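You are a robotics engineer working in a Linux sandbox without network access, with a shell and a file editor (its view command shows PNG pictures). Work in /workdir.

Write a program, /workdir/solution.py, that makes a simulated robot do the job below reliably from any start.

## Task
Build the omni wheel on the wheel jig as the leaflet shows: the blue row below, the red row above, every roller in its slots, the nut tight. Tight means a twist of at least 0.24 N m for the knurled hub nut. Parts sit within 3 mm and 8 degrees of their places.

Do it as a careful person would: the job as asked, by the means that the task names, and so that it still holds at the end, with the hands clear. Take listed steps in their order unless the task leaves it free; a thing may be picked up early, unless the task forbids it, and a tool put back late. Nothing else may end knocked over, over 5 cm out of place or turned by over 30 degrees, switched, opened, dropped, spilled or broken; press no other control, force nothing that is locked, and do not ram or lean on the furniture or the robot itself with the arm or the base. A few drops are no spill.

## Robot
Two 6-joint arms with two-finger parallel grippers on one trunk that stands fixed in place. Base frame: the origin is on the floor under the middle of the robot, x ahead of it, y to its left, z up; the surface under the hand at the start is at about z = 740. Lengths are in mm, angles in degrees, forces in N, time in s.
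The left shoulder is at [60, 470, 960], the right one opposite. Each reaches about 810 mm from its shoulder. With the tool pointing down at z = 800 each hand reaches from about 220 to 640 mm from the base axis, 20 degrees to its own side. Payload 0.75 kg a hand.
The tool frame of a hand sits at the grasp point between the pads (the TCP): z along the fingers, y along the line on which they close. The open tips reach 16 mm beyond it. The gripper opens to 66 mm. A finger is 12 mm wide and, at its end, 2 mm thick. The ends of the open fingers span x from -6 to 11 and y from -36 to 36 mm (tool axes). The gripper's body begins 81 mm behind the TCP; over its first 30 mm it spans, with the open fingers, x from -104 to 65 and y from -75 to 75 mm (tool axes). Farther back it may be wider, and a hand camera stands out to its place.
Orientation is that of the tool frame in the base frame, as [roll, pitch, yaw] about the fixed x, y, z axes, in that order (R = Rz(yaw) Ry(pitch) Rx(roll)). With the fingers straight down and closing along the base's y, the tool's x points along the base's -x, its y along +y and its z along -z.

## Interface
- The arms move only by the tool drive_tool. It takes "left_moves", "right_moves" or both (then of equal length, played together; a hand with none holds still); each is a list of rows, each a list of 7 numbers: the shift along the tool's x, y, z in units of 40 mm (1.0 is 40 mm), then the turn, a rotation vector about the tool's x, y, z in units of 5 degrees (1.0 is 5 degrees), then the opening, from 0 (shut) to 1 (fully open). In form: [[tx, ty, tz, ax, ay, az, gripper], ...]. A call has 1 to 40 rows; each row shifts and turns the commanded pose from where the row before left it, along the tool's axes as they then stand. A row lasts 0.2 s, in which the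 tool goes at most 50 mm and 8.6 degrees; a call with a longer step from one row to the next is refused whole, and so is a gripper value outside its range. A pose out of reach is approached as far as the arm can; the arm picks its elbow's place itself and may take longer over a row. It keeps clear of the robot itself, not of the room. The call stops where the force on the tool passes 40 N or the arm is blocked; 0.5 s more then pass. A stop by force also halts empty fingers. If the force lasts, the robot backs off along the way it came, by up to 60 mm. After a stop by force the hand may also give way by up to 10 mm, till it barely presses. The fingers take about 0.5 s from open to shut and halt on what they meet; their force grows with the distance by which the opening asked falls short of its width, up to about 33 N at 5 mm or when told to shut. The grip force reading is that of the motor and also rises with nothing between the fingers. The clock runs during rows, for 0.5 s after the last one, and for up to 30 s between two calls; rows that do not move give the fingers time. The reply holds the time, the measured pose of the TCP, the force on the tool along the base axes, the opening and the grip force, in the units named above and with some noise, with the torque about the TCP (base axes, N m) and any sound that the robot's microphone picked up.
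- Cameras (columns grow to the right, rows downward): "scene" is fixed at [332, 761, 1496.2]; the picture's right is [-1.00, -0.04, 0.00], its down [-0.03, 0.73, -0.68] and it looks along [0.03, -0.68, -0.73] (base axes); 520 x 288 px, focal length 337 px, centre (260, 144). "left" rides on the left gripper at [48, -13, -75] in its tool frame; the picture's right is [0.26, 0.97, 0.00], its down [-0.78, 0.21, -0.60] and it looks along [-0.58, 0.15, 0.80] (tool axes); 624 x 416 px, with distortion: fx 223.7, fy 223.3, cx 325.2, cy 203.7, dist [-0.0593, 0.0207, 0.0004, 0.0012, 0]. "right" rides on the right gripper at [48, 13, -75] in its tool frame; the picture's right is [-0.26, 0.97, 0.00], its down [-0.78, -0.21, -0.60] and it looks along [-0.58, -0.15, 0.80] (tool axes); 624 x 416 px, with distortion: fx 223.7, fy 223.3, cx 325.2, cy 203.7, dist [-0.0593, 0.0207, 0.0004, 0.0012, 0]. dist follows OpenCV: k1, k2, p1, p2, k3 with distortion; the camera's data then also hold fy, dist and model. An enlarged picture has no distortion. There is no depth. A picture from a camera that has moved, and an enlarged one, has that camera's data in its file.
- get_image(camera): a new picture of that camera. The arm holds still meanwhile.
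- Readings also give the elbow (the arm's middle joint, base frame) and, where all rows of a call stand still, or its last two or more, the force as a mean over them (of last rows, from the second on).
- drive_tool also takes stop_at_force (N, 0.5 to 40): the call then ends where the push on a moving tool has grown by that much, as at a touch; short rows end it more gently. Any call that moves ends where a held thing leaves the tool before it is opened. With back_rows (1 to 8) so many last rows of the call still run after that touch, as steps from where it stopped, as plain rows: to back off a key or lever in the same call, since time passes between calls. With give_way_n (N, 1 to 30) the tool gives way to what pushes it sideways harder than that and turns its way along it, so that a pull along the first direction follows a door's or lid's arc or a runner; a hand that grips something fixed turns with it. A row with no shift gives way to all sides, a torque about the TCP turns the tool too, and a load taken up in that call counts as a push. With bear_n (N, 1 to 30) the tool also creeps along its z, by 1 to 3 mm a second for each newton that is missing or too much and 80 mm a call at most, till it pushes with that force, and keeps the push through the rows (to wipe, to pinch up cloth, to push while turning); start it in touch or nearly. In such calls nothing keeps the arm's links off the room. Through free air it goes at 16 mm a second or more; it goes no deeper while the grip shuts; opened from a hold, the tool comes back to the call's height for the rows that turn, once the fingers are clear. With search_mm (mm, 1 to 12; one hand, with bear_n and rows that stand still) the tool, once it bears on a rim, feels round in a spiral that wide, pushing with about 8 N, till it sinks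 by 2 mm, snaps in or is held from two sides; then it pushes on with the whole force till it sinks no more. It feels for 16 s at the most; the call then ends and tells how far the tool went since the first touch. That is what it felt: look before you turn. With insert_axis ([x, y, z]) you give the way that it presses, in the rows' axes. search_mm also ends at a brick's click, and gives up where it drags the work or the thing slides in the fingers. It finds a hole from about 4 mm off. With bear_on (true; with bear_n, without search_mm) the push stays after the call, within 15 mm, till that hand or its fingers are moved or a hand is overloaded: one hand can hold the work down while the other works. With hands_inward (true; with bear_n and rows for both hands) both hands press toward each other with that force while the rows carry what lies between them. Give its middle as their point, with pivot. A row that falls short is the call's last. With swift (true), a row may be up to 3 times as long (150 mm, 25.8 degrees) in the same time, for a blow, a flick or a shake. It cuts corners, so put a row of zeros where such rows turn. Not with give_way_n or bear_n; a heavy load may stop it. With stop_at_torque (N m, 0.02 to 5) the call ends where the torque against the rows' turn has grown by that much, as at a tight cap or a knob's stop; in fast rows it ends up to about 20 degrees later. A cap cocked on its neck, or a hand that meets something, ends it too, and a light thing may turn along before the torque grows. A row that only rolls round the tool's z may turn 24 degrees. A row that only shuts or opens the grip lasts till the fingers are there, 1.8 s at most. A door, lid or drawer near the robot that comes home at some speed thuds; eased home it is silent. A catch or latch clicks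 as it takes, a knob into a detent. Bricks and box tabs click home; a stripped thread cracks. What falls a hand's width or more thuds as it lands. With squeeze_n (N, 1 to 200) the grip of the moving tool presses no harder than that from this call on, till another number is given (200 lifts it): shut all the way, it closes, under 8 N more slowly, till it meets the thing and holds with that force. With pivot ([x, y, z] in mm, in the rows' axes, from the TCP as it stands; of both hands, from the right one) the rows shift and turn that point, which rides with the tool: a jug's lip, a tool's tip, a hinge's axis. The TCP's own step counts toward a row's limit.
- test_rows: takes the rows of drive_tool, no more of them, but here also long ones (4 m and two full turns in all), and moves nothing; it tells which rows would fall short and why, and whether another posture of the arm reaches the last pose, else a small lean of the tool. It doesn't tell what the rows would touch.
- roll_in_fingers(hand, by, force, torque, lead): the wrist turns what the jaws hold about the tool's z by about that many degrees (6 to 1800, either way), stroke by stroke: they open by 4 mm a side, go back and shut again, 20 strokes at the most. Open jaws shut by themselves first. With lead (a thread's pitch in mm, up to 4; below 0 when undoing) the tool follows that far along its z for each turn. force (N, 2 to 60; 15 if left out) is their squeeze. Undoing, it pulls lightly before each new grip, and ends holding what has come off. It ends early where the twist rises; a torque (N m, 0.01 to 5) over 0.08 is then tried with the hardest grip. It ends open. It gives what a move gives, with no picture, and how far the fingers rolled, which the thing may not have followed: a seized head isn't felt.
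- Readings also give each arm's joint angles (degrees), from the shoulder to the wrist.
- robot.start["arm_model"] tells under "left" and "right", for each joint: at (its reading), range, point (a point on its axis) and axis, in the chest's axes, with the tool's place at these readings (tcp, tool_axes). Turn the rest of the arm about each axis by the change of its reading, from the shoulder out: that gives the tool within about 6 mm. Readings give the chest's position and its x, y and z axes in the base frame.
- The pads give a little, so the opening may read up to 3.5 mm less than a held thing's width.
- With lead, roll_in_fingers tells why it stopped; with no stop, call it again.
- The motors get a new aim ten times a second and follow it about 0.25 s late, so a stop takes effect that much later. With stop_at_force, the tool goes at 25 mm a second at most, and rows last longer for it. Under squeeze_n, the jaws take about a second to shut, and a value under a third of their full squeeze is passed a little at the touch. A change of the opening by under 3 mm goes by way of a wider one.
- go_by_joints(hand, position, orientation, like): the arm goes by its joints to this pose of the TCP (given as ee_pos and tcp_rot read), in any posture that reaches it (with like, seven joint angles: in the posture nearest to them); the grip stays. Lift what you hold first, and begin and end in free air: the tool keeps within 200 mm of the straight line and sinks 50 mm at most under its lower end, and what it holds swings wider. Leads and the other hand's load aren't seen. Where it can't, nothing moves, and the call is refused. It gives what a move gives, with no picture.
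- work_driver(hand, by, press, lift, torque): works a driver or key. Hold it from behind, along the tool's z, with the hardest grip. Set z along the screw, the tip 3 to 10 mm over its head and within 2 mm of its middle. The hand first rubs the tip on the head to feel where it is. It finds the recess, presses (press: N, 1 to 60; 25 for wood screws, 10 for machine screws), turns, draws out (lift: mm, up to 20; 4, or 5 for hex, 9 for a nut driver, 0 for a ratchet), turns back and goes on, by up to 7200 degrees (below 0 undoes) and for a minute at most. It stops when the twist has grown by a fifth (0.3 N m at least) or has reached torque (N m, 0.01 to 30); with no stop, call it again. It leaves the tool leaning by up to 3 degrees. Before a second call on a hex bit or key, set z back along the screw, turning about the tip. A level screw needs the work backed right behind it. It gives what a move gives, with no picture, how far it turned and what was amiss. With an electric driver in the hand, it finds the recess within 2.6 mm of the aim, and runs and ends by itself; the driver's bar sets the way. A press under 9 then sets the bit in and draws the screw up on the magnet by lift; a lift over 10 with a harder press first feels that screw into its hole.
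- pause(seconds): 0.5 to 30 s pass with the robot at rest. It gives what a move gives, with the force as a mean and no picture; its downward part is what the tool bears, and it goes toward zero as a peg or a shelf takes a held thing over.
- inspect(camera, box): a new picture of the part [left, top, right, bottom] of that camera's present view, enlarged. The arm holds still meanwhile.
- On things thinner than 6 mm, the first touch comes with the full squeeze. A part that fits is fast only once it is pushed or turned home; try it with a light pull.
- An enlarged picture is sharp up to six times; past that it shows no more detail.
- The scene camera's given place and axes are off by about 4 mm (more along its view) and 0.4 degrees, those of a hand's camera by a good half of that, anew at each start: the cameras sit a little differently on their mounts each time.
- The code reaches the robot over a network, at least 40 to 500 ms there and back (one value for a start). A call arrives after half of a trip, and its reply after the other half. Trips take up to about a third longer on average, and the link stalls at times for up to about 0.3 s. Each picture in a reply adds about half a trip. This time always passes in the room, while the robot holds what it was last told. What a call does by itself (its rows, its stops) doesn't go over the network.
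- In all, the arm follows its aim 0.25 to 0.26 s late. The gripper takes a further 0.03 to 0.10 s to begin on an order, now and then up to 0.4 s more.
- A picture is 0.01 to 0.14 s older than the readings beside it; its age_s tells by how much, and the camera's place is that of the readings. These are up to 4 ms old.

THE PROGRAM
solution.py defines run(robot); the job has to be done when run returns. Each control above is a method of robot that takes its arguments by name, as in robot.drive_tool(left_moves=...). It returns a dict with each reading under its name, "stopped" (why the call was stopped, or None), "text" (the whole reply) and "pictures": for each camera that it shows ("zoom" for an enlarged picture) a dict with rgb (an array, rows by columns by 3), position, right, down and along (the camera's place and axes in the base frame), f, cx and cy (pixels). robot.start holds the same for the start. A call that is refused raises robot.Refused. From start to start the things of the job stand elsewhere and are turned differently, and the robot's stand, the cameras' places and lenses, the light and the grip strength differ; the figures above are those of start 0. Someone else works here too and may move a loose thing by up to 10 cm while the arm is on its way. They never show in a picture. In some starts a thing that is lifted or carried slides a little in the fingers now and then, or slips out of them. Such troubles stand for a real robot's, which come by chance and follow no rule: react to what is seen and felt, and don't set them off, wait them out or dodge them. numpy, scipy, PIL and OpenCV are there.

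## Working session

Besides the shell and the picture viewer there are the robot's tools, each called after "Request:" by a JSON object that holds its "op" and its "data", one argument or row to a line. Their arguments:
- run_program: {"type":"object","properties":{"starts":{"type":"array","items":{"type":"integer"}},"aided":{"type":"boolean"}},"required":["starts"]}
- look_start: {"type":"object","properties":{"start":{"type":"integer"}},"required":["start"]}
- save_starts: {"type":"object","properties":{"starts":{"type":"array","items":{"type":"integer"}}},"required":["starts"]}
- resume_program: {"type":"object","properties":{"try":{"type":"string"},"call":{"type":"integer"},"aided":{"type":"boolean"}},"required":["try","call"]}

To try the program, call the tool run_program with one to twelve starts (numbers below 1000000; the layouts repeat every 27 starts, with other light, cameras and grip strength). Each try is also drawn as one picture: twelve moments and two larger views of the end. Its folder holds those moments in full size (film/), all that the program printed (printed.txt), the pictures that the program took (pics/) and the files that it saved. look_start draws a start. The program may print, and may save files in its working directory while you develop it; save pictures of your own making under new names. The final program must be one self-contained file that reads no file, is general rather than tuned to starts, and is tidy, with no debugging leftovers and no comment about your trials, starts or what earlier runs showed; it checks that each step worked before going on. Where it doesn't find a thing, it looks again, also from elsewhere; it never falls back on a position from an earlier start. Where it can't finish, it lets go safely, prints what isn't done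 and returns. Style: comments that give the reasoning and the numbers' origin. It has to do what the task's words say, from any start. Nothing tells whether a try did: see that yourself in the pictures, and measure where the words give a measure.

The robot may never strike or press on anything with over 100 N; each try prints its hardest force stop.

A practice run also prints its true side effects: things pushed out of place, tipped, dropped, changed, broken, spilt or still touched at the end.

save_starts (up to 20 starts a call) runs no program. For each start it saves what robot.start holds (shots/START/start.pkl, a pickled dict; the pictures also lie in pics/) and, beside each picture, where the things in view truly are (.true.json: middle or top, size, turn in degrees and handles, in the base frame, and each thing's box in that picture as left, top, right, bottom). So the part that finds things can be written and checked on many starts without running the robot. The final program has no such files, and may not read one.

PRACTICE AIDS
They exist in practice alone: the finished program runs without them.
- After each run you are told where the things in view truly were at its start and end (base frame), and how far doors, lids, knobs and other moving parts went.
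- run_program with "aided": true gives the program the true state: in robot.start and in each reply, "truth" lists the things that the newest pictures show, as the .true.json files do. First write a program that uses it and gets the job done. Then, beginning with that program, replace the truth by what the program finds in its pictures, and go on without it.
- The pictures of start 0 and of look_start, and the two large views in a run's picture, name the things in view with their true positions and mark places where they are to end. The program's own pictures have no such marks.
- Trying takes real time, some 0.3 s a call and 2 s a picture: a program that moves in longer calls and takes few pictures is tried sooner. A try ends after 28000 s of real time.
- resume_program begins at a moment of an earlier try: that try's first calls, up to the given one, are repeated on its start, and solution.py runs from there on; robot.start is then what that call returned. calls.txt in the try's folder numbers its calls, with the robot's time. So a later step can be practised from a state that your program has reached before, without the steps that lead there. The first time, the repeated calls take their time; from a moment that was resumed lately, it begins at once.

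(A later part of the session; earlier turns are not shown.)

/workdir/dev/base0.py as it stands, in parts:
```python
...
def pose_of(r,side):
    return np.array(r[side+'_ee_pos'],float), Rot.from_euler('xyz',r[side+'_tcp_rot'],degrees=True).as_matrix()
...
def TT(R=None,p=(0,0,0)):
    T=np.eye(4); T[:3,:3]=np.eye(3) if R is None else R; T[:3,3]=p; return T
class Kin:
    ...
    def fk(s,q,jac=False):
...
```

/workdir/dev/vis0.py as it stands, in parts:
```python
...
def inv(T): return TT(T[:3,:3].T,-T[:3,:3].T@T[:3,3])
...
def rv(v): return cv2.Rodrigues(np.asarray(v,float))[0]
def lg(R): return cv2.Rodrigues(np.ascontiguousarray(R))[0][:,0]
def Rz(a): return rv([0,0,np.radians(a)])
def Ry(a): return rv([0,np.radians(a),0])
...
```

View /tmp/m.png

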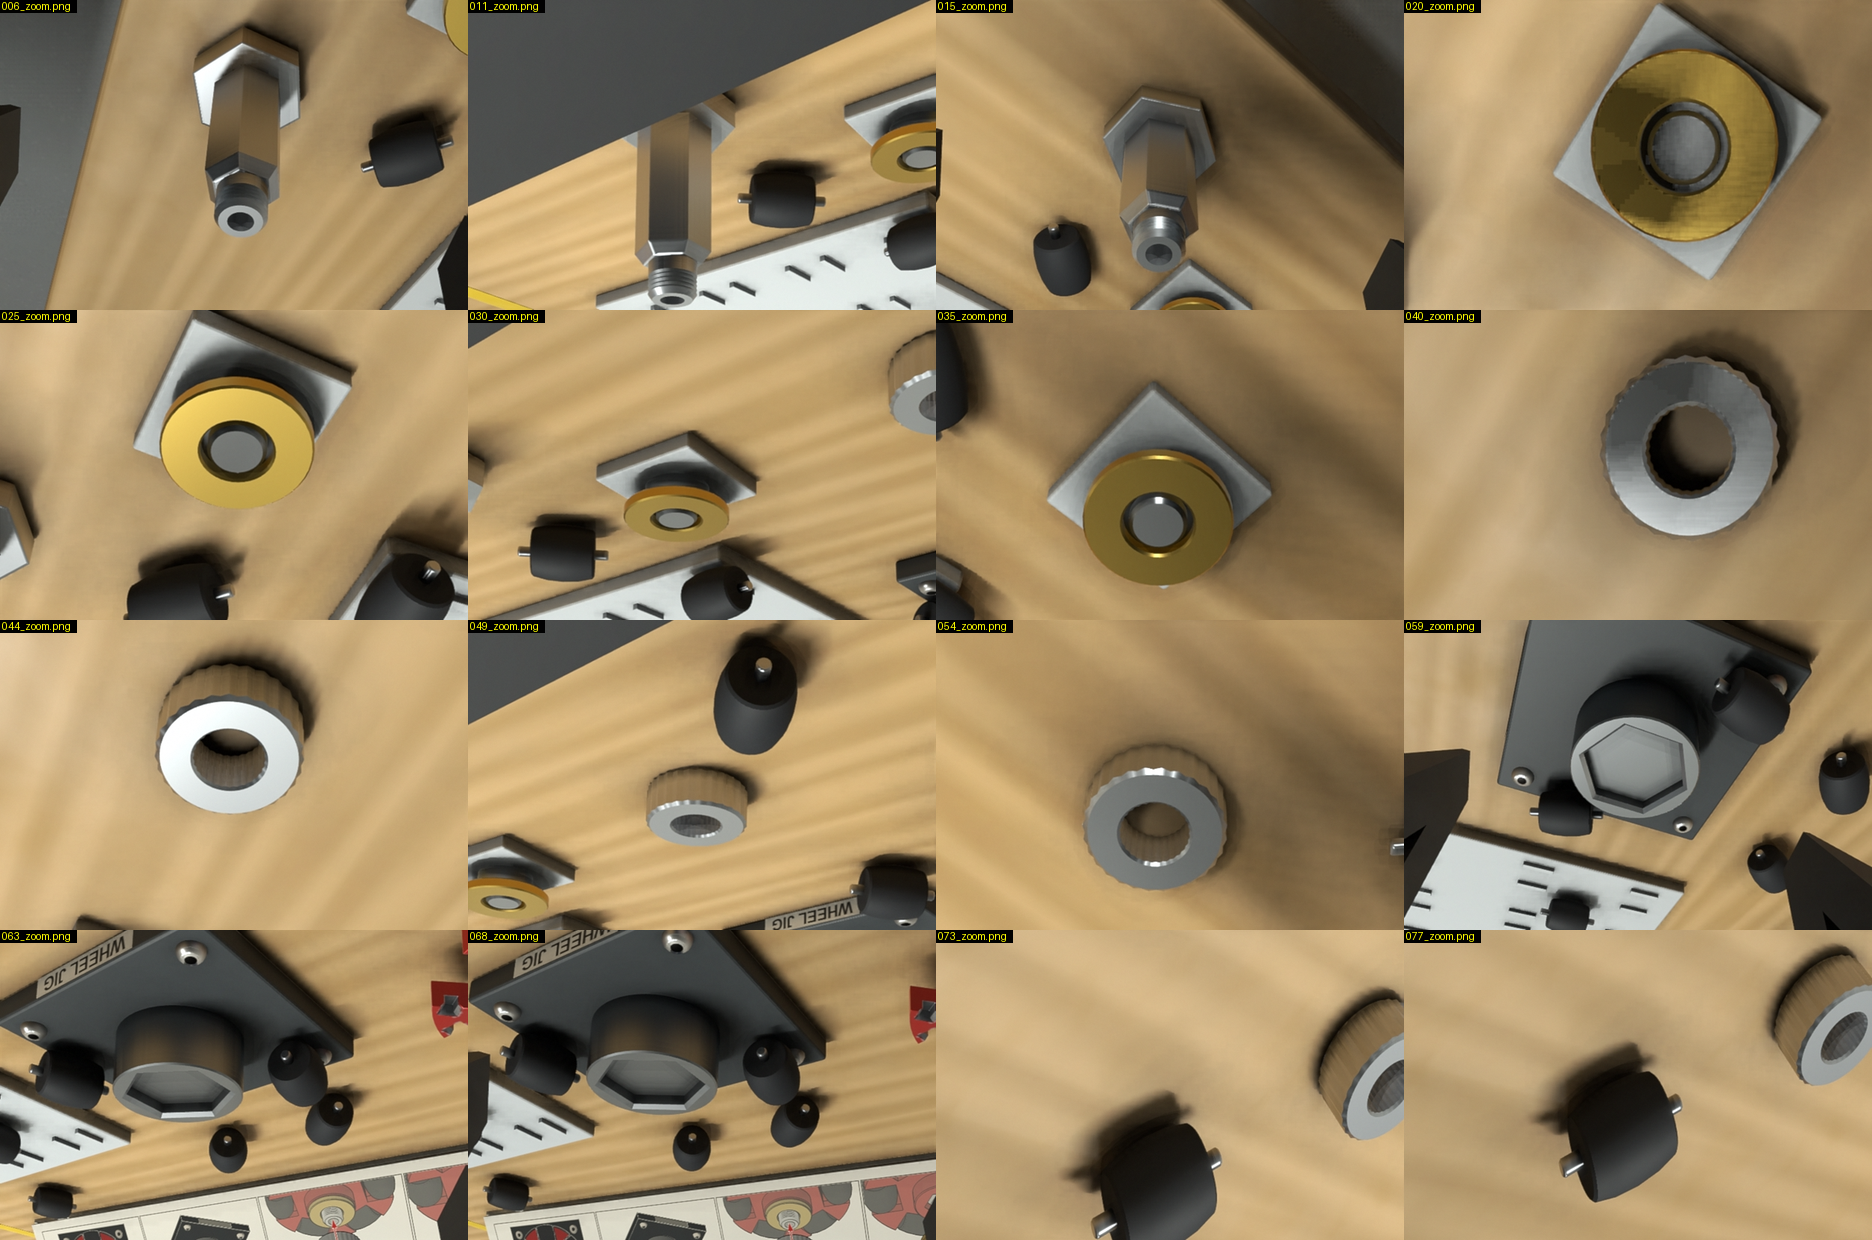

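```bash
cd /workdir; python3 - <<'EOF'
import pickle,sys
sys.path.insert(0,'dev')
from base0 import *
np.set_printoptions(precision=2,suppress=True,linewidth=170)
log=pickle.load(open('runs/006_start1/log.pkl','rb'))
for i,(n,kw,r) in enumerate(log):
    ex=[l for l in r['text'].split('\n') if not l.startswith(('left_','right_','time'))]
    if n=='drive_tool' and ex and i<70: print(i,ex,r['left_joint angles'],[k for k in r if not k.startswith(('left_','right_'))])
from scipy.optimize import least_squares
for st in (1,2,10):
    start,out,moves=pickle.load(open(f'dev/cal_{st}.pkl','rb'))
    K=Kin(start,'left');p,R=pose_of(start,'left');T0=TT(R,p);T=np.eye(4);rec=[]
    for n,kw,r in moves:
        for row in kw.get('left_moves',[]): T=T@TT(Rot.from_rotvec(np.array(row[3:6])*5,degrees=True).as_matrix(),np.array(row[:3])*40)
        if n=='pause':
            p,R=pose_of(r,'left');q=np.radians(np.array(r['left_joint angles'])[[0,1,3,4,5,6]]);J=K.fk(q,True)[1]
            rec.append((T,TT(R,p),J,-J.T@np.r_[r['left_wrist_force'],np.array(r['left_ft_torque'])*1000]/1000,q))
    def dq(x):
        B=TT(Rot.from_rotvec(x[3:6],degrees=True).as_matrix()@T0[:3,:3],T0[:3,3]+x[:3])
        return np.degrees([np.linalg.solve(J,np.r_[(B@T)[:3,3]-M[:3,3],Rot.from_matrix((B@T)[:3,:3]@M[:3,:3].T).as_rotvec()]) for T,M,J,t,q in rec])
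    tau=np.array([r[3] for r in rec])
    r=least_squares(lambda x:(dq(x)*x[6:]-tau).ravel(),np.r_[np.zeros(6),np.ones(6)])
    print(st,start['chest axes'],start['left_tcp_rot'],'cmd off',r.x[:6],'kp Nm/deg',r.x[6:],'res',r.fun.reshape(-1,6).std(0))
    d=dq(r.x);print(np.percentile(d,[5,25,75,95],axis=0))
EOF
```

```text
1 ["right joints allow a turn about the tool's z of: [160.0, -180.0]", 'chest position: [0.2, 0.1, 959.9]', 'chest axes: [[1.0, 0.0, 0.0], [0.0, 1.0, 0.0], [0.0, 0.0, 1.0]]'] [54.2, 27.1, 0.0, 61.9, 0.1, 92.0, 53.9] ['stopped', 'text', 'time', "right joints allow a turn about the tool's z of", 'chest position', 'chest axes', 'truth', 'pictures']
2 ["left joints allow a turn about the tool's z of: [150.0, -200.0]", 'chest position: [0.2, 0.1, 959.9]', 'chest axes: [[1.0, 0.0, 0.0], [0.0, 1.0, 0.0], [0.0, 0.0, 1.0]]'] [61.5, 15.4, 0.0, 104.2, 2.4, 46.5, -24.6] ['stopped', 'text', 'time', "left joints allow a turn about the tool's z of", 'chest position', 'chest axes', 'truth', 'pictures']
6 ["left joints allow a turn about the tool's z of: [260.0, -80.0]", 'chest position: [0.2, 0.1, 959.9]', 'chest axes: [[1.0, 0.0, 0.0], [0.0, 1.0, 0.0], [0.0, 0.0, 1.0]]'] [94.8, -3.3, 0.0, 138.2, -61.7, 36.7, 88.4] ['stopped', 'text', 'time', "left joints allow a turn about the tool's z of", 'chest position', 'chest axes', 'truth', 'pictures']
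10 ["left joints allow a turn about the tool's z of: [270.0, -70.0]", 'chest position: [0.2, 0.1, 959.9]', 'chest axes: [[1.0, 0.0, 0.0], [0.0, 1.0, 0.0], [0.0, 0.0, 1.0]]'] [73.7, 43.3, 0.0, 53.5, -9.7, 87.1, 99.0] ['stopped', 'text', 'time', "left joints allow a turn about the tool's z of", 'chest position', 'chest axes', 'truth', 'pictures']
14 ["left joints allow a turn about the tool's z of: [150.0, -190.0]", 'chest position: [0.2, 0.1, 959.9]', 'chest axes: [[1.0, 0.0, 0.0], [0.0, 1.0, 0.0], [0.0, 0.0, 1.0]]'] [55.3, 56.7, 0.0, 37.7, -1.7, 107.4, -19.6] ['stopped', 'text', 'time', "left joints allow a turn about the tool's z of", 'chest position', 'chest axes', 'truth', 'pictures']
18 ["left joints allow a turn about the tool's z of: [130.0, -210.0]", 'chest position: [0.2, 0.1, 959.9]', 'chest axes: [[1.0, 0.0, 0.0], [0.0, 1.0, 0.0], [0.0, 0.0, 1.0]]'] [48.7, 12.4, 0.0, 111.5, 7.9, 43.2, -41.6] ['stopped', 'text', 'time', "left joints allow a turn about the tool's z of", 'chest position', 'chest axes', 'truth', 'pictures']
22 ["left joints allow a turn about the tool's z of: [270.0, -80.0]", 'chest position: [0.2, 0.1, 959.9]', 'chest axes: [[1.0, 0.0, 0.0], [0.0, 1.0, 0.0], [0.0, 0.0, 1.0]]'] [81.8, -13.4, 0.0, 153.8, -75.1, 26.4, 92.9] ['stopped', 'text', 'time', "left joints allow a turn about the tool's z of", 'chest position', 'chest axes', 'truth', 'pictures']
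26 ["left joints allow a turn about the tool's z of: [260.0, -80.0]", 'chest position: [0.2, 0.1, 959.9]', 'chest axes: [[1.0, 0.0, 0.0], [0.0, 1.0, 0.0], [0.0, 0.0, 1.0]]'] [66.0, 34.2, 0.0, 72.4, -10.2, 75.9, 92.9] ['stopped', 'text', 'time', "left joints allow a turn about the tool's z of", 'chest position', 'chest axes', 'truth', 'pictures']
30 ["left joints allow a turn about the tool's z of: [150.0, -200.0]", 'chest position: [0.2, 0.1, 959.9]', 'chest axes: [[1.0, 0.0, 0.0], [0.0, 1.0, 0.0], [0.0, 0.0, 1.0]]'] [48.5, 36.1, 0.0, 77.4, -3.7, 87.4, -25.4] ['stopped', 'text', 'time', "left joints allow a turn about the tool's z of", 'chest position', 'chest axes', 'truth', 'pictures']
34 ["left joints allow a turn about the tool's z of: [110.0, -230.0]", 'chest position: [0.2, 0.1, 959.9]', 'chest axes: [[1.0, 0.0, 0.0], [0.0, 1.0, 0.0], [0.0, 0.0, 1.0]]'] [35.8, 1.9, 0.0, 127.1, 13.2, 39.8, -58.8] ['stopped', 'text', 'time', "left joints allow a turn about the tool's z of", 'chest position', 'chest axes', 'truth', 'pictures']
38 ["left joints allow a turn about the tool's z of: [50.0, -50.0]", 'chest position: [0.2, 0.1, 959.9]', 'chest axes: [[1.0, 0.0, 0.0], [0.0, 1.0, 0.0], [0.0, 0.0, 1.0]]'] [73.4, -39.3, 0.0, 171.0, -60.5, 23.9, 70.2] ['stopped', 'text', 'time', "left joints allow a turn about the tool's z of", 'chest position', 'chest axes', 'truth', 'pictures']
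42 ["left joints allow a turn about the tool's z of: [260.0, -80.0]", 'chest position: [0.2, 0.1, 959.9]', 'chest axes: [[1.0, 0.0, 0.0], [0.0, 1.0, 0.0], [0.0, 0.0, 1.0]]'] [60.4, 18.2, 0.0, 100.6, -11.1, 62.8, 90.1] ['stopped', 'text', 'time', "left joints allow a turn about the tool's z of", 'chest position', 'chest axes', 'truth', 'pictures']
46 ["left joints allow a turn about the tool's z of: [110.0, -240.0]", 'chest position: [0.2, 0.1, 959.9]', 'chest axes: [[1.0, 0.0, 0.0], [0.0, 1.0, 0.0], [0.0, 0.0, 1.0]]'] [27.6, 28.0, 0.0, 88.0, 12.9, 53.4, -64.0] ['stopped', 'text', 'time', "left joints allow a turn about the tool's z of", 'chest position', 'chest axes', 'truth', 'pictures']
50 ["left joints allow a turn about the tool's z of: [70.0, -290.0]", 'chest position: [0.2, 0.1, 959.9]', 'chest axes: [[1.0, 0.0, 0.0], [0.0, 1.0, 0.0], [0.0, 0.0, 1.0]]'] [29.4, 0.9, 0.0, 138.9, 83.4, 7.7, -106.9] ['stopped', 'text', 'time', "left joints allow a turn about the tool's z of", 'chest position', 'chest axes', 'truth', 'pictures']
54 ["left hand out of reach, approached as far as the arm can: row 1 (row 1: the arm can't take that pose from this posture; short by 5.0 mm and 2.0 degrees)", "left joints allow a turn about the tool's z of: [120.0, -240.0]", 'chest position: [0.2, 0.1, 959.9]', 'chest axes: [[1.0, 0.0, 0.0], [0.0, 1.0, 0.0], [0.0, 0.0, 1.0]]'] [32.2, 1.1, 0.0, 137.3, 48.0, 4.6, -63.3] ['stopped', 'text', 'time', 'left hand out of reach, approached as far as the arm can', "left joints allow a turn about the tool's z of", 'chest position', 'chest axes', 'truth', 'pictures']
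58 ["left joints allow a turn about the tool's z of: [180.0, -180.0]", 'chest position: [0.2, 0.1, 959.9]', 'chest axes: [[1.0, 0.0, 0.0], [0.0, 1.0, 0.0], [0.0, 0.0, 1.0]]'] [9.8, 9.6, 0.0, 137.8, -133.5, 7.3, -1.3] ['stopped', 'text', 'time', "left joints allow a turn about the tool's z of", 'chest position', 'chest axes', 'truth', 'pictures']
62 ["left hand out of reach, approached as far as the arm can: row 1 (row 1: the arm can't take that pose from this posture; short by 13.0 mm and 5.0 degrees)", "left joints allow a turn about the tool's z of: [210.0, -180.0]", 'chest position: [0.2, 0.1, 959.9]', 'chest axes: [[1.0, 0.0, 0.0], [0.0, 1.0, 0.0], [0.0, 0.0, 1.0]]'] [7.0, 9.7, 0.0, 136.6, -146.5, 2.6, 7.9] ['stopped', 'text', 'time', 'left hand out of reach, approached as far as the arm can', "left joints allow a turn about the tool's z of", 'chest position', 'chest axes', 'truth', 'pictures']
66 ["left joints allow a turn about the tool's z of: [320.0, -30.0]", 'chest position: [-0.0, 0.0, 959.9]', 'chest axes: [[1.0, 0.0, 0.0003], [0.0, 1.0, 0.0001], [-0.0003, -0.0001, 1.0]]', 'stops so far: 1, the hardest at 40 N', 'stopped in row 14 (left hand): the force on the tool passed its limit at 40 N (the readings are from after the stop); the commanded pose is now the measured one'] [29.3, 34.2, 0.0, 152.8, -143.0, 64.7, 146.4] ['stopped', 'text', 'time', "left joints allow a turn about the tool's z of", 'chest position', 'chest axes', 'stops so far', 'stopped in row 14 (left hand)', 'truth', 'pictures']
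1 [[1.0, 0.0004, 0.0], [-0.0004, 1.0, 0.0], [0.0, 0.0, 1.0]] [179.3, -0.6, 179.8] cmd off [-0.22  0.01 15.27 -1.27 -1.87 -0.2 ] kp Nm/deg [ 0.7   0.28  1.95  0.06 -2.96 -0.02] res [0.55 0.71 1.57 0.2  1.24 0.04]
[[-0.17 -2.89 -1.75 -0.94 -0.54 -0.74]
 [-0.05 -2.43 -1.03 -0.56 -0.23 -0.24]
 [ 0.12 -1.13 -0.08  0.26  0.34  0.25]
 [ 0.23 -0.83  0.21  0.7   0.66  0.59]]
2 [[1.0, 0.0, 0.0], [0.0, 1.0, 0.0], [0.0, 0.0, 1.0]] [179.2, -0.5, 179.8] cmd off [-2.68  0.77 15.94 -1.6  -2.12 -0.06] kp Nm/deg [ 0.62  0.17  3.72 -0.01 -2.11 -0.05] res [0.52 0.69 1.36 0.22 1.35 0.04]
[[-0.23 -3.37 -0.93 -1.12 -0.53 -1.01]
 [-0.07 -2.91 -0.64 -0.54 -0.25 -0.37]
 [ 0.18 -1.86  0.22  0.49  0.15  0.47]
 [ 0.32 -1.71  0.53  1.17  0.57  0.96]]
10 [[1.0, 0.0004, 0.0], [-0.0004, 1.0, 0.0], [0.0, 0.0, 1.0]] [179.8, -0.8, 179.9] cmd off [ 3.03  4.93 11.44 -0.56 -1.6   0.76] kp Nm/deg [ 0.04  0.32  2.68  0.19 -3.35 -0.04] res [0.63 0.91 1.56 0.23 1.36 0.05]
[[-0.93 -2.37 -1.38 -0.59 -0.47 -0.4 ]
 [-0.83 -2.06 -1.07 -0.33 -0.26 -0.13]
 [-0.73 -0.68  0.03  0.31  0.34  0.24]
 [-0.59 -0.5   0.36  0.51  0.63  0.61]]
```

```bash
cd /workdir; python3 - <<'EOF'
import pickle,sys
sys.path.insert(0,'dev')
from base0 import *
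np.set_printoptions(precision=2,suppress=True,linewidth=170)
from scipy.optimize import least_squares
for st in (1,2,10):
    start,out,moves=pickle.load(open(f'dev/cal_{st}.pkl','rb'))
    K=Kin(start,'left');p,R=pose_of(start,'left');T0=TT(R,p);T=np.eye(4);rec=[]
    for n,kw,r in moves:
        for row in kw.get('left_moves',[]): Tp=T;T=T@TT(Rot.from_rotvec(np.array(row[3:6])*5,degrees=True).as_matrix(),np.array(row[:3])*40)
        if n=='pause':
            p,R=pose_of(r,'left');q=np.radians(np.array(r['left_joint angles'])[[0,1,3,4,5,6]]);J=K.fk(q,True)[1]
            Jw=np.cross(K.lastax,K.lastpt[4]-K.lastpt).T
            A,B=T0@T,T0@Tp
            v=np.degrees(np.linalg.solve(J,np.r_[A[:3,3]-B[:3,3],Rot.from_matrix(A[:3,:3]@B[:3,:3].T).as_rotvec()]))
            rec.append((T,TT(R,p),J,-(Jw.T@r['left_wrist_force']/1000+J[3:].T@r['left_ft_torque']),q,v))
    def dq(x):
        B=TT(Rot.from_rotvec(x[3:6],degrees=True).as_matrix()@T0[:3,:3],T0[:3,3]+x[:3])
        return np.degrees([np.linalg.solve(J,np.r_[(B@T)[:3,3]-M[:3,3],Rot.from_matrix((B@T)[:3,:3]@M[:3,:3].T).as_rotvec()]) for T,M,J,t,q,v in rec])
    tau=np.array([r[3] for r in rec]);V=np.array([r[5] for r in rec]);Q=np.degrees([r[4] for r in rec])
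    r=least_squares(lambda x:(dq(x)-x[6:12]*tau-np.r_[0,x[12:14],0,0,0]).ravel(),np.r_[np.zeros(6),np.ones(6),0,0])
    print(st,start['left_tcp_rot'],'cmd off',r.x[:6],'kp Nm/deg',1/r.x[6:12],r.x[12:],'res',r.fun.reshape(-1,6).std(0))
    d=dq(r.x)
    for j in range(6): print('  j',j,'+',np.percentile(d[V[:,j]>0.5,j],[10,50,90]),'-',np.percentile(d[V[:,j]<-0.5,j],[10,50,90]),'tau+',np.percentile(tau[V[:,j]>0.5,j],[10,50,90]),'tau-',np.percentile(tau[V[:,j]<-0.5,j],[10,50,90]))
    if st==1:
        o=np.argsort(Q[:,1]);print([(int(Q[i,1]),round(V[i,1],1).item(),round(d[i,1],2).item()) for i in o[::2]])
EOF
```

```text
1 [179.3, -0.6, 179.8] cmd off [ 1.01 -0.51  5.64 -0.82 -0.43 -0.17] kp Nm/deg [5.89 2.44 1.69 0.66 0.69 2.84] [-0.22 -0.6 ] res [0.13 0.24 0.36 0.24 0.27 0.34]
  j 0 + [-0.12  0.02  0.11] - [-0.19 -0.03  0.17] tau+ [-0.12  0.13  0.32] tau- [-0.52 -0.08  0.36]
  j 1 + [-0.16  0.29  0.54] - [-1.48 -1.04 -0.75] tau+ [0.58 1.25 1.54] tau- [-2.53 -2.   -1.62]
  j 2 + [-0.4  -0.15  0.19] - [-1.79 -1.06 -0.52] tau+ [0.32 0.76 0.91] tau- [-1.   -0.85 -0.52]
  j 3 + [-0.1   0.19  0.38] - [-0.38 -0.14  0.06] tau+ [0.05 0.08 0.11] tau- [-0.1  -0.07 -0.03]
  j 4 + [-0.1   0.25  0.7 ] - [-0.46 -0.24 -0.08] tau+ [0.1  0.17 0.21] tau- [-0.21 -0.19 -0.15]
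  j 5 + [-0.25  0.1   0.4 ] - [-0.55 -0.2   0.05] tau+ [-0.05 -0.01  0.04] tau- [-0.05  0.02  0.06]
[(-1, -4.2, -0.64), (5, -4.8, -0.94), (8, -0.5, -0.88), (9, -0.0, -0.81), (11, 1.6, -0.12), (12, -3.0, -0.86), (13, 3.4, 0.3), (15, 4.5, 0.28), (17, 1.3, 0.32), (18, -0.5, -1.06), (20, 0.6, -0.88), (20, -0.3, -1.07), (21, -4.8, -1.05), (22, 6.5, 0.75), (24, 2.2, 0.45), (25, 1.3, 0.34), (25, 6.1, 0.33), (26, -4.3, -1.04), (27, 1.9, 0.11), (28, 6.1, 0.38), (31, 3.4, 0.18), (36, 7.0, 0.29), (40, 3.2, 0.34), (41, 8.3, -0.02), (41, -0.2, -1.36), (43, 3.2, 0.09), (45, 6.4, 0.54), (49, 9.6, 0.42), (56, -0.7, -1.68), (57, 15.5, 0.23)]
2 [179.2, -0.5, 179.8] cmd off [ 0.32 -0.3   5.38 -0.83 -0.43 -0.02] kp Nm/deg [ 9.87  2.62  2.05  0.46  0.79 -0.49] [-0.56 -0.35] res [0.14 0.18 0.26 0.25 0.23 0.35]
  j 0 + [-0.11  0.05  0.16] - [-0.22 -0.04  0.08] tau+ [-0.17  0.13  0.37] tau- [-0.38 -0.08  0.12]
  j 1 + [-0.35 -0.1   0.07] - [-1.61 -1.26 -1.01] tau+ [0.69 1.12 1.55] tau- [-2.38 -2.02 -1.33]
  j 2 + [-0.16  0.12  0.38] - [-1.06 -0.85 -0.54] tau+ [0.74 0.88 1.13] tau- [-1.24 -0.98 -0.66]
  j 3 + [-0.01  0.17  0.59] - [-0.41 -0.21  0.08] tau+ [0.06 0.09 0.12] tau- [-0.12 -0.09 -0.06]
  j 4 + [-0.17  0.28  0.52] - [-0.44 -0.18  0.15] tau+ [0.05 0.2  0.23] tau- [-0.23 -0.2  -0.14]
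  j 5 + [-0.09  0.21  0.57] - [-0.67 -0.15  0.27] tau+ [-0.07 -0.02  0.03] tau- [-0.03  0.01  0.08]
10 [179.8, -0.8, 179.9] cmd off [ 1.77 -0.89  3.81 -0.2  -0.69 -0.08] kp Nm/deg [18.45  2.25  2.    0.6   0.73 -1.81] [-0.2  -0.57] res [0.11 0.2  0.38 0.22 0.27 0.3 ]
  j 0 + [-0.15 -0.02  0.1 ] - [-0.08  0.03  0.13] tau+ [-0.34 -0.06  0.33] tau- [-0.41 -0.08  0.18]
  j 1 + [-0.01  0.36  0.53] - [-1.4  -1.07 -0.71] tau+ [0.61 1.19 1.58] tau- [-2.69 -2.12 -1.43]
  j 2 + [-0.21 -0.06  0.2 ] - [-1.55 -1.14 -0.77] tau+ [0.59 0.9  1.16] tau- [-1.28 -0.99 -0.5 ]
  j 3 + [-0.    0.21  0.36] - [-0.39 -0.08  0.06] tau+ [0.07 0.09 0.13] tau- [-0.11 -0.09 -0.05]
  j 4 + [-0.11  0.27  0.61] - [-0.57 -0.31 -0.  ] tau+ [-0.02  0.2   0.24] tau- [-0.23 -0.2  -0.02]
  j 5 + [-0.19  0.06  0.48] - [-0.4  -0.13  0.25] tau+ [-0.06 -0.01  0.04] tau- [-0.03  0.03  0.08]
```

```bash
cd /workdir
cat > dev/base1.py <<'EOF'
import sys; sys.path.insert(0,'/workdir/dev')
from vis0 import *
from base0 import Log,pose_of,zoom
import pickle,time
SH={'left':np.array([60,470,960.]),'right':np.array([60,-470,960.])}
SG={'left':np.array([-1,1,1,-1,1,-1.]),'right':np.ones(6)}
def chain(side,q):
    T=TT(None,SH[side]);out=[]
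    for R,p,a in zip((Rz,Ry,Ry,Rz,Ry,Rz),([0,0,0],[0,0,0],[60,0,300],[0,0,300],[0,0,0],[0,0,200]),q):
        T=T@TT(R(a),p);out.append(T)
    return out
def fk(side,q): return chain(side,q)[-1]
def ik(side,T):
    w=T[:3,3]-200*T[:3,2]-SH[side];a=np.hypot(60,300);d=np.linalg.norm(w)
    c=(d*d-a*a-9e4)/(600*a)
    if c>0.97: return None
    e=np.arccos(c);lean=np.arctan2(60,300)
    q=np.degrees([np.arctan2(w[1],w[0]),np.arctan2(np.hypot(*w[:2]),w[2])-np.arctan2(300*np.sin(e),a+300*c)-lean,e+lean])
    M=(Rz(q[0])@Ry(q[1]+q[2])).T@T[:3,:3]
    return np.r_[q,np.degrees([np.arctan2(M[1,2],M[0,2]),np.arccos(M[2,2]),np.arctan2(M[2,1],-M[2,0])])]
class A:
    def __init__(s,robot,side): s.robot=robot;s.side=side;s.g=1.;s.r=robot.start
    def sync(s,T):
        s.qc=ik(s.side,T);l=s.qc*SG[s.side]
        s.r=s.robot.go_by_joints(hand=s.side,position=T[:3,3].tolist(),orientation=Rot.from_matrix(T[:3,:3]).as_euler('xyz',degrees=True).tolist(),like=np.insert(l,2,0).tolist())
        s.cmd=T
    def send(s,qs,**kw):
        rows=[]
        for q in qs:
            D=inv(s.cmd)@fk(s.side,q);row=np.round(np.r_[D[:3,3]/40,np.degrees(lg(D[:3,:3]))/5,s.g],4)
            s.cmd=s.cmd@TT(rv(np.radians(row[3:6]*5)),row[:3]*40);rows.append(row.tolist())
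        s.qc=np.array(qs[-1]);s.r=s.robot.drive_tool(**{s.side+'_moves':rows},**kw)
    def goq(s,q,step=3,**kw):
        n=int(np.ceil(max(np.abs(q-s.qc)[:3].sum()/step,np.abs(q-s.qc).sum()/8,1)));s.send(np.linspace(s.qc,q,n+1)[1:],**kw)
    def q(s): return qread(s.r,s.side)
def qread(r,side):
    p,R=pose_of(r,side);q0=np.delete(r[side+'_joint angles'],2)*SG[side];q=q0.copy()
    for it in range(2):
        C=chain(side,q);ax=np.array([c[:3,k] for c,k in zip(C,(2,1,1,2,1,2))])*np.pi/180;pt=np.array([c[:3,3] for c in C])
        Je=np.cross(ax,pt[2]-pt).T;Je[:,2:]=0
        J=np.vstack([np.cross(ax,pt[5]-pt).T/.07,ax.T/.0006,Je/.15,np.eye(6)/.04])
        e=np.r_[(p-pt[5])/.07,lg(R@C[5][:3,:3].T)/.0006,(r[side+'_elbow']-pt[2])/.15,(q0-q)/.04]
        q=q+np.linalg.lstsq(J,e,rcond=None)[0]
    return q
EOF
cat > solution.py <<'EOF'
import sys; sys.path.insert(0,'/workdir/dev')
from base1 import *
def run(robot):
    L=A(robot,'left');R=A(robot,'right');out=[]
    R.sync(TT(Ry(180),[330,-450,1000]))
    T=TT(Rz(-40)@Ry(160),[500,90,880]);L.sync(T);print([l for l in L.r['text'].split('\n') if not l.startswith(('left_','right_'))])
    def rec(tag): out.append((tag,L.qc.copy(),L.q(),L.r))
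    rec('sync');q0=L.qc.copy()
    for i in range(3): L.r=robot.pause(seconds=1);rec('pause')
    for js in ([0,1,3],[2,4,5]):
        d=np.zeros(6);d[js]=1
        for sg in (1,-1):
            L.send(np.linspace(L.qc,L.qc+sg*d*3,6)[1:]);rec('big')
            for i in range(14): L.send([L.qc+sg*d*0.03]);rec('step')
            L.r=robot.pause(seconds=3);rec('pause')
    rng=np.random.default_rng(0)
    for i in range(12):
        L.goq(q0+rng.uniform(-3,3,6)-[0,3,0,0,0,0]);L.goq(q0);rec('arr')
        amp=np.array([.1,.85,.5,.2,.25,.2])
        L.send([q0+amp*k*(-1)**n for n,k in enumerate(np.repeat([1.8,1.6,1.4,1.2,1,.8,.6,0],1))]);rec('dither')
    pickle.dump(out,open('out.pkl','wb'))
EOF
```

```text
(no output)
```

Request:
{"op": "run_program", "data": {
  "starts": [1]
}}

```text
start 1: the program ran to its end; ended at 141 s after 105 calls; force stops 0; side effects: none; picture: runs/007_start1/film.png
truly, at the start (base frame, mm): hexagon hub middle [289.0, 6.0, 776.0], turned -33.0 degrees; blue slotted disc middle [419.0, 289.0, 758.0], turned -82.0 degrees; blue cover disc middle [445.0, 470.0, 754.0], turned -84.0 degrees; rubber roller middle [299.0, 230.0, 751.0], turned 46.0 degrees; rubber roller middle [473.0, -194.0, 751.0], turned -96.0 degrees; rubber roller middle [620.0, -73.0, 751.0], turned 111.0 degrees; rubber roller middle [440.0, 196.0, 751.0], turned -47.0 degrees; rubber roller middle [608.0, 158.0, 751.0], turned 44.0 degrees; rubber roller middle [654.0, -238.0, 751.0], turned -8.0 degrees; red slotted disc middle [545.0, 289.0, 758.0], turned -71.0 degrees; red cover disc middle [612.0, 479.0, 748.0], turned 131.0 degrees; rubber roller middle [516.0, 8.0, 759.0], turned -90.0 degrees; rubber roller middle [407.0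, 39.0, 759.0], turned -179.0 degrees; rubber roller middle [492.0, 99.0, 761.0], turned 109.0 degrees; rubber roller middle [612.0, 91.0, 751.0], turned -126.0 degrees; rubber roller middle [543.0, 181.0, 761.0], turned 76.0 degrees
truly, at the end (base frame, mm): hexagon hub middle [289.0, 6.0, 776.0], turned -33.0 degrees; blue slotted disc middle [419.0, 289.0, 758.0], turned -82.0 degrees; blue cover disc middle [445.0, 470.0, 754.0], turned -84.0 degrees; rubber roller middle [299.0, 230.0, 751.0], turned 46.0 degrees; rubber roller middle [473.0, -194.0, 751.0], turned -96.0 degrees; rubber roller middle [620.0, -73.0, 751.0], turned 111.0 degrees; rubber roller middle [440.0, 196.0, 751.0], turned -47.0 degrees; rubber roller middle [608.0, 158.0, 751.0], turned 44.0 degrees; red slotted disc middle [545.0, 289.0, 758.0], turned -71.0 degrees; red cover disc middle [612.0, 479.0, 748.0], turned 131.0 degrees; rubber roller middle [516.0, 8.0, 759.0], turned -90.0 degrees; rubber roller middle [407.0, 39.0, 759.0], turned -179.0 degrees; rubber roller middle [492.0, 99.0, 761.0], turned 109.0 degrees; rubber roller middle [612.0, 91.0, 751.0], turned -126.0 degrees; rubber roller middle [543.0, 181.0, 761.0], turned 76.0 degrees; rubber roller middle [353.0, 6.0, 751.0], turned 136.0 degrees
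['time: 3.4', 'chest position: [0.2, 0.1, 959.9]', 'chest axes: [[1.0, 0.0, 0.0], [0.0, 1.0, 0.0], [0.0, 0.0, 1.0]]']
```

```bash
cd /workdir; python3 - <<'EOF'
import pickle,glob,numpy as np
np.set_printoptions(precision=2,suppress=True,linewidth=170,floatmode='fixed')
out=pickle.load(open(sorted(glob.glob('runs/*/out.pkl'))[-1],'rb'));q0=out[0][1];print(q0)
for i,(tag,qc,q,r) in enumerate(out):
    if 36<=i<52 or i>=80: continue
    print(tag[:4],q-q0,'d',qc-q)
EOF
```

```text
[-40.92  37.03  71.52   0.40  51.46  -1.12]
sync [ 0.06  0.51 -0.32 -0.10  0.88 -0.03] d [-0.06 -0.51  0.32  0.10 -0.88  0.03]
paus [ 0.06  0.52 -0.23 -0.12  0.76  0.07] d [-0.06 -0.52  0.23  0.12 -0.76 -0.07]
paus [ 0.06  0.54 -0.18 -0.12  0.71  0.07] d [-0.06 -0.54  0.18  0.12 -0.71 -0.07]
paus [ 0.07  0.58 -0.14 -0.12  0.71  0.07] d [-0.07 -0.58  0.14  0.12 -0.71 -0.07]
big [3.05 3.53 0.18 2.51 0.39 0.27] d [-0.05 -0.53 -0.18  0.49 -0.39 -0.27]
step [3.06 3.71 0.00 2.58 0.49 0.35] d [-0.03 -0.68 -0.00  0.45 -0.49 -0.35]
step [3.09 3.71 0.01 2.57 0.49 0.41] d [-0.03 -0.65 -0.01  0.49 -0.49 -0.41]
step [3.09 3.78 0.04 2.62 0.42 0.39] d [ 0.00 -0.69 -0.04  0.47 -0.42 -0.39]
step [3.10 3.80 0.04 2.63 0.40 0.40] d [ 0.02 -0.68 -0.04  0.49 -0.40 -0.40]
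step [3.16 3.81 0.01 2.63 0.38 0.47] d [-0.01 -0.66 -0.01  0.52 -0.38 -0.47]
step [3.20 3.80 0.06 3.13 0.28 0.47] d [-0.02 -0.62 -0.06  0.05 -0.28 -0.47]
step [3.21 3.82 0.05 3.14 0.21 0.48] d [ 0.00 -0.61 -0.05  0.07 -0.21 -0.48]
step [3.21 3.82 0.11 3.14 0.16 0.48] d [ 0.03 -0.58 -0.11  0.10 -0.16 -0.48]
step [3.17 3.82 0.33 3.17 0.06 0.44] d [ 0.10 -0.55 -0.33  0.10 -0.06 -0.44]
step [3.18 3.83 0.39 3.17 0.00 0.44] d [ 0.12 -0.53 -0.39  0.13 -0.00 -0.44]
step [3.19 3.84 0.39 3.18 0.01 0.45] d [ 0.14 -0.51 -0.39  0.15 -0.01 -0.45]
step [3.23 4.04 0.29 3.34 0.41 0.19] d [ 0.13 -0.68 -0.29  0.02 -0.41 -0.19]
step [3.24 4.04 0.29 3.34 0.41 0.19] d [ 0.15 -0.65 -0.29  0.05 -0.41 -0.19]
step [3.33 4.10 0.26 3.35 0.36 0.18] d [ 0.09 -0.68 -0.26  0.07 -0.36 -0.18]
paus [3.35 4.14 0.25 3.36 0.33 0.19] d [ 0.07 -0.72 -0.25  0.06 -0.33 -0.19]
big [0.55 2.56 0.31 0.58 0.20 0.13] d [-0.13 -2.14 -0.31 -0.16 -0.20 -0.13]
step [0.61 2.46 0.43 0.44 0.14 0.21] d [-0.22 -2.07 -0.43 -0.05 -0.14 -0.21]
step [0.61 2.44 0.39 0.46 0.22 0.11] d [-0.25 -2.08 -0.39 -0.10 -0.22 -0.11]
step [0.59 2.42 0.39 0.44 0.23 0.05] d [-0.26 -2.09 -0.39 -0.11 -0.23 -0.05]
step [ 0.54  2.39  0.46  0.42 -0.11  0.04] d [-0.24 -2.09 -0.46 -0.12  0.11 -0.04]
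step [ 0.47  2.35  0.50  0.38 -0.10 -0.09] d [-0.20 -2.08 -0.50 -0.11  0.10  0.09]
step [ 0.42  2.33  0.49  0.39 -0.09 -0.16] d [-0.18 -2.09 -0.49 -0.15  0.09  0.16]
step [ 0.38  2.29  0.52  0.39 -0.11 -0.18] d [-0.17 -2.08 -0.52 -0.18  0.11  0.18]
step [ 0.38  2.27  0.51  0.39 -0.08 -0.18] d [-0.20 -2.09 -0.51 -0.21  0.08  0.18]
step [ 0.26  2.32  0.40  0.39  0.01 -0.33] d [-0.11 -2.17 -0.40 -0.24 -0.01  0.33]
step [ 0.25  2.29  0.40  0.38  0.01 -0.34] d [-0.13 -2.17 -0.40 -0.26 -0.01  0.34]
step [ 0.22  2.28  0.38  0.37  0.13 -0.35] d [-0.13 -2.19 -0.38 -0.28 -0.13  0.35]
step [ 0.17  2.14  0.50  0.43  0.05 -0.40] d [-0.11 -2.08 -0.50 -0.37 -0.05  0.40]
step [ 0.13  1.93  0.84  0.27 -0.45 -0.16] d [-0.10 -1.90 -0.84 -0.24  0.45  0.16]
step [ 0.14  1.89  0.80  0.16 -0.07 -0.18] d [-0.14 -1.89 -0.80 -0.16  0.07  0.18]
paus [ 0.11  1.67  0.94  0.14 -0.17 -0.19] d [-0.11 -1.67 -0.94 -0.14  0.17  0.19]
big [-0.06  1.31  1.64 -0.04  0.53  0.61] d [ 0.06 -1.31 -1.22  0.04 -0.11 -0.19]
step [-0.05  1.29  1.61 -0.04  0.50  0.62] d [ 0.05 -1.29 -1.22  0.04 -0.11 -0.23]
step [-0.03  1.32  1.31 -0.04  0.52  0.57] d [ 0.03 -1.32 -0.95  0.04 -0.16 -0.21]
step [ 0.05  1.35  1.22 -0.22  0.54  0.68] d [-0.05 -1.35 -0.89  0.22 -0.21 -0.35]
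step [ 0.04  1.33  1.03 -0.18  0.56  0.66] d [-0.04 -1.33 -0.73  0.18 -0.26 -0.36]
step [ 0.04  1.32  1.00 -0.18  0.57  0.66] d [-0.04 -1.32 -0.73  0.18 -0.30 -0.39]
step [ 0.04  1.32  0.96 -0.18  0.61  0.66] d [-0.04 -1.32 -0.72  0.18 -0.37 -0.42]
step [0.05 1.29 0.92 0.13 0.18 0.08] d [-0.05 -1.29 -0.71 -0.13  0.03  0.13]
step [0.05 1.29 0.91 0.13 0.18 0.08] d [-0.05 -1.29 -0.73 -0.13 -0.00  0.10]
step [0.04 1.27 0.91 0.15 0.15 0.03] d [-0.04 -1.27 -0.76 -0.15 -0.00  0.12]
step [0.06 1.17 1.04 0.12 0.08 0.05] d [-0.06 -1.17 -0.92 -0.12  0.04  0.07]
step [0.07 1.18 1.03 0.12 0.06 0.05] d [-0.07 -1.18 -0.94 -0.12  0.03  0.04]
step [0.07 1.17 1.01 0.13 0.07 0.05] d [-0.07 -1.17 -0.95 -0.13 -0.01  0.01]
step [0.06 1.18 0.82 0.02 0.17 0.03] d [-0.06 -1.18 -0.79 -0.02 -0.14  0.00]
step [ 0.05  1.18  0.82 -0.03  0.01  0.04] d [-0.05 -1.18 -0.82  0.03 -0.01 -0.04]
paus [ 0.07  1.14  0.80 -0.07 -0.01  0.06] d [-0.07 -1.14 -0.80  0.07  0.01 -0.06]
arr [-0.04  0.15  0.61  0.08  0.04  0.01] d [ 0.04 -0.15 -0.61 -0.08 -0.04 -0.01]
dith [-0.05  1.01  1.29  0.08 -0.51  0.00] d [ 0.05 -1.01 -1.29 -0.08  0.51 -0.00]
arr [ 0.03  0.13  1.18  0.49 -0.06 -0.57] d [-0.03 -0.13 -1.18 -0.49  0.06  0.57]
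dith [-0.02  0.98  1.12  0.41 -0.03 -0.38] d [ 0.02 -0.98 -1.12 -0.41  0.03  0.38]
arr [ 0.19  0.09  1.47 -0.20  0.05  0.07] d [-0.19 -0.09 -1.47  0.20 -0.05 -0.07]
dith [ 0.14  1.14  0.62  0.19 -0.09  0.11] d [-0.14 -1.14 -0.62 -0.19  0.09 -0.11]
arr [ 0.19  0.26  0.43 -0.24 -0.07  0.42] d [-0.19 -0.26 -0.43  0.24  0.07 -0.42]
dith [ 0.07  1.21  0.80  0.29 -0.09 -0.15] d [-0.07 -1.21 -0.80 -0.29  0.09  0.15]
arr [0.06 0.34 0.98 0.29 0.31 0.03] d [-0.06 -0.34 -0.98 -0.29 -0.31 -0.03]
dith [ 0.09  1.14  0.58 -0.07  0.07  0.03] d [-0.09 -1.14 -0.58  0.07 -0.07 -0.03]
arr [ 0.18  0.16  0.74 -0.06 -0.25  0.16] d [-0.18 -0.16 -0.74  0.06  0.25 -0.16]
dith [ 0.10  1.03  0.95  0.15 -0.14  0.19] d [-0.10 -1.03 -0.95 -0.15  0.14 -0.19]
```

```bash
cd /workdir; python3 - <<'EOF'
import pickle,glob,sys
sys.path.insert(0,'dev')
from base1 import *
np.set_printoptions(precision=1,suppress=True,linewidth=170,floatmode='fixed')
out=pickle.load(open(sorted(glob.glob('runs/*/out.pkl'))[-1],'rb'));q0=out[0][1]
B=Rz(q0[0]).T
S=[]
for i,(tag,qc,q,r) in enumerate(out):
    p,R=pose_of(r,'left');C=fk('left',qc)
    S.append(f"{tag[:2]} {B@(p-C[:3,3])} {np.degrees(B@lg(R@C[:3,:3].T))} F{(B@r['left_wrist_force'])[[0,2]]}".replace('  ',' '))
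for i in range(36): print(S[i].ljust(60),S[68+i] if 68+i<len(S) else '')
EOF
```

```text
sy [-2.2 0.4 -4.1] [-0.1 1.0 0.2] F[1.1 3.2]                 ar [-3.6 -0.2 -5.2] [ 0.1 0.7 -0.1] F[1.3 3.1]
pa [-2.2 0.3 -4.6] [-0.1 1.0 0.1] F[0.7 2.7]                 di [ -6.6 -0.3 -17.3] [ 0.1 1.7 -0.1] F[ 0.8 -1.0]
pa [-2.4 0.3 -5.1] [-0.1 1.0 0.1] F[0.9 2.4]                 ar [-6.1 1.6 -8.3] [0.3 1.2 0.4] F[-6.7 2.2]
pa [-2.6 0.4 -5.8] [-0.1 1.1 0.1] F[0.2 2.9]                 di [ -7.3  0.9 -16.4] [0.2 2.0 0.2] F[-0.2 -1.9]
bi [-3.2 -1.1 -7.0] [-0.4 1.1 -0.0] F[-7.8 1.6]              ar [ -7.6  1.2 -10.0] [-0.1 1.6 0.2] F[-9.8 -0.1]
st [-3.2 -1.1 -7.2] [-0.3 1.1 -0.1] F[-6.2 2.1]              di [ -4.8  2.0 -15.0] [ 0.2 1.6 -0.0] F[ 9.1 -0.2]
st [-3.2 -1.3 -7.0] [-0.3 1.0 -0.1] F[-5.5 2.8]              ar [-2.5 1.2 -5.1] [-0.0 0.6 -0.1] F[-0.8 1.9]
st [-3.1 -1.4 -7.5] [-0.4 1.1 -0.2] F[-4.6 2.8]              di [ -5.7  1.4 -16.9] [0.3 1.9 0.1] F[ 5.1 -0.5]
st [-3.0 -1.6 -7.4] [-0.4 1.1 -0.2] F[-3.9 2.2]              ar [-6.6 1.5 -9.7] [ 0.3 1.6 -0.0] F[-10.0  0.6]
st [-2.7 -1.3 -7.2] [-0.4 1.0 -0.2] F[-3.5 2.1]              di [ -5.1  0.6 -15.1] [-0.0 1.7 0.1] F[5.5 0.0]
st [-2.6 0.0 -6.9] [ 0.0 0.9 -0.4] F[1.4 2.9]                ar [-3.4 1.4 -5.7] [0.1 0.6 0.0] F[-2.6 1.6]
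st [-2.3 -0.2 -6.7] [ 0.0 0.9 -0.4] F[2.3 2.9]               di [ -6.3  1.3 -15.7] [ 0.3 1.7 -0.1] F[-2.0 -1.0]
st [-2.3 -0.6 -6.7] [-0.0 0.9 -0.4] F[1.7 1.9]               ar [ -7.2  0.4 -15.6] [-0.1 2.0 0.2] F[-4.2 -0.9]
st [-3.1 -1.3 -7.6] [-0.1 0.9 -0.4] F[4.9 2.4]               di [ -3.7  0.6 -14.7] [-0.1 1.5 0.1] F[6.9 0.3]
st [-3.2 -1.7 -7.6] [-0.1 0.9 -0.5] F[3.4 2.7]               ar [-2.7 1.9 -5.8] [0.4 0.5 0.0] F[-1.5 1.1]
st [-3.1 -1.9 -7.4] [-0.1 0.9 -0.5] F[-4.8 3.1]              di [ -5.8  0.3 -17.6] [-0.1 2.1 0.2] F[ 1.6 -0.6]
st [-4.5 -1.5 -8.7] [-0.1 1.3 -0.3] F[-6.3 2.1]              ar [ -8.1  0.4 -19.5] [0.0 2.4 0.4] F[-0.5 -1.5]
st [-4.4 -1.8 -8.4] [-0.1 1.3 -0.3] F[-4.2 2.0]              di [ -5.6  1.4 -17.6] [0.1 1.8 0.1] F[ 2.9 -0.2]
st [-4.1 -1.2 -8.5] [-0.1 1.3 -0.2] F[-5.6 2.2]              ar [-2.5 0.7 -5.8] [-0.0 0.5 0.3] F[1.4 3.7]
pa [-4.0 -0.9 -8.8] [-0.1 1.3 -0.2] F[-4.4 1.5]              di [ -6.9  0.5 -17.3] [-0.0 2.0 -0.0] F[-2.5 -0.5]
bi [ -6.0  2.1 -23.6] [ 0.0 2.6 -0.0] F[ 8.7 -5.5]           ar [-0.9 -0.2 -6.1] [ 0.2 0.5 -0.2] F[0.6 3.4]
st [ -6.1  2.4 -23.7] [0.0 2.6 0.0] F[ 8.7 -4.3]             di [ -5.0  1.0 -17.4] [-0.0 1.7 -0.1] F[ 7.4 -1.1]
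st [ -6.2  2.9 -23.7] [0.1 2.6 0.1] F[ 7.0 -3.9]             ar [ -5.4  1.0 -17.0] [-0.2 1.9 -0.1] F[-2.3 -0.9]
st [ -6.3  3.0 -23.8] [0.1 2.7 0.2] F[ 9.8 -3.2]             di [ -4.7  2.2 -17.7] [0.1 1.9 0.1] F[ 5.1 -0.5]
st [ -5.6  2.7 -23.8] [0.1 2.4 0.2] F[14.4 -2.5]             
st [ -5.8  2.3 -23.9] [0.1 2.4 0.2] F[14.1 -2.7]             
st [ -5.8  2.2 -24.0] [0.1 2.5 0.3] F[13.1 -2.6]             
st [ -5.9  2.1 -24.0] [0.1 2.4 0.3] F[ 7.6 -3.0]             
st [ -5.9  2.5 -24.0] [0.2 2.4 0.3] F[ 8.2 -4.2]             
st [ -5.9  1.8 -24.2] [0.1 2.5 0.3] F[11.0 -3.9]             
st [ -5.9  1.9 -24.3] [0.1 2.5 0.3] F[10.3 -3.5]             
st [ -6.2  2.0 -24.4] [0.1 2.6 0.3] F[ 6.1 -3.5]             
st [ -6.2  2.2 -24.0] [0.2 2.5 0.4] F[12.9 -2.6]             
st [ -6.1  1.5 -23.5] [0.2 2.2 0.2] F[11.4 -3.7]             
st [ -7.2  1.7 -23.6] [0.1 2.5 0.3] F[ 5.2 -4.9]             
pa [ -6.8  1.5 -22.4] [0.1 2.4 0.2] F[ 4.5 -3.6]             
```

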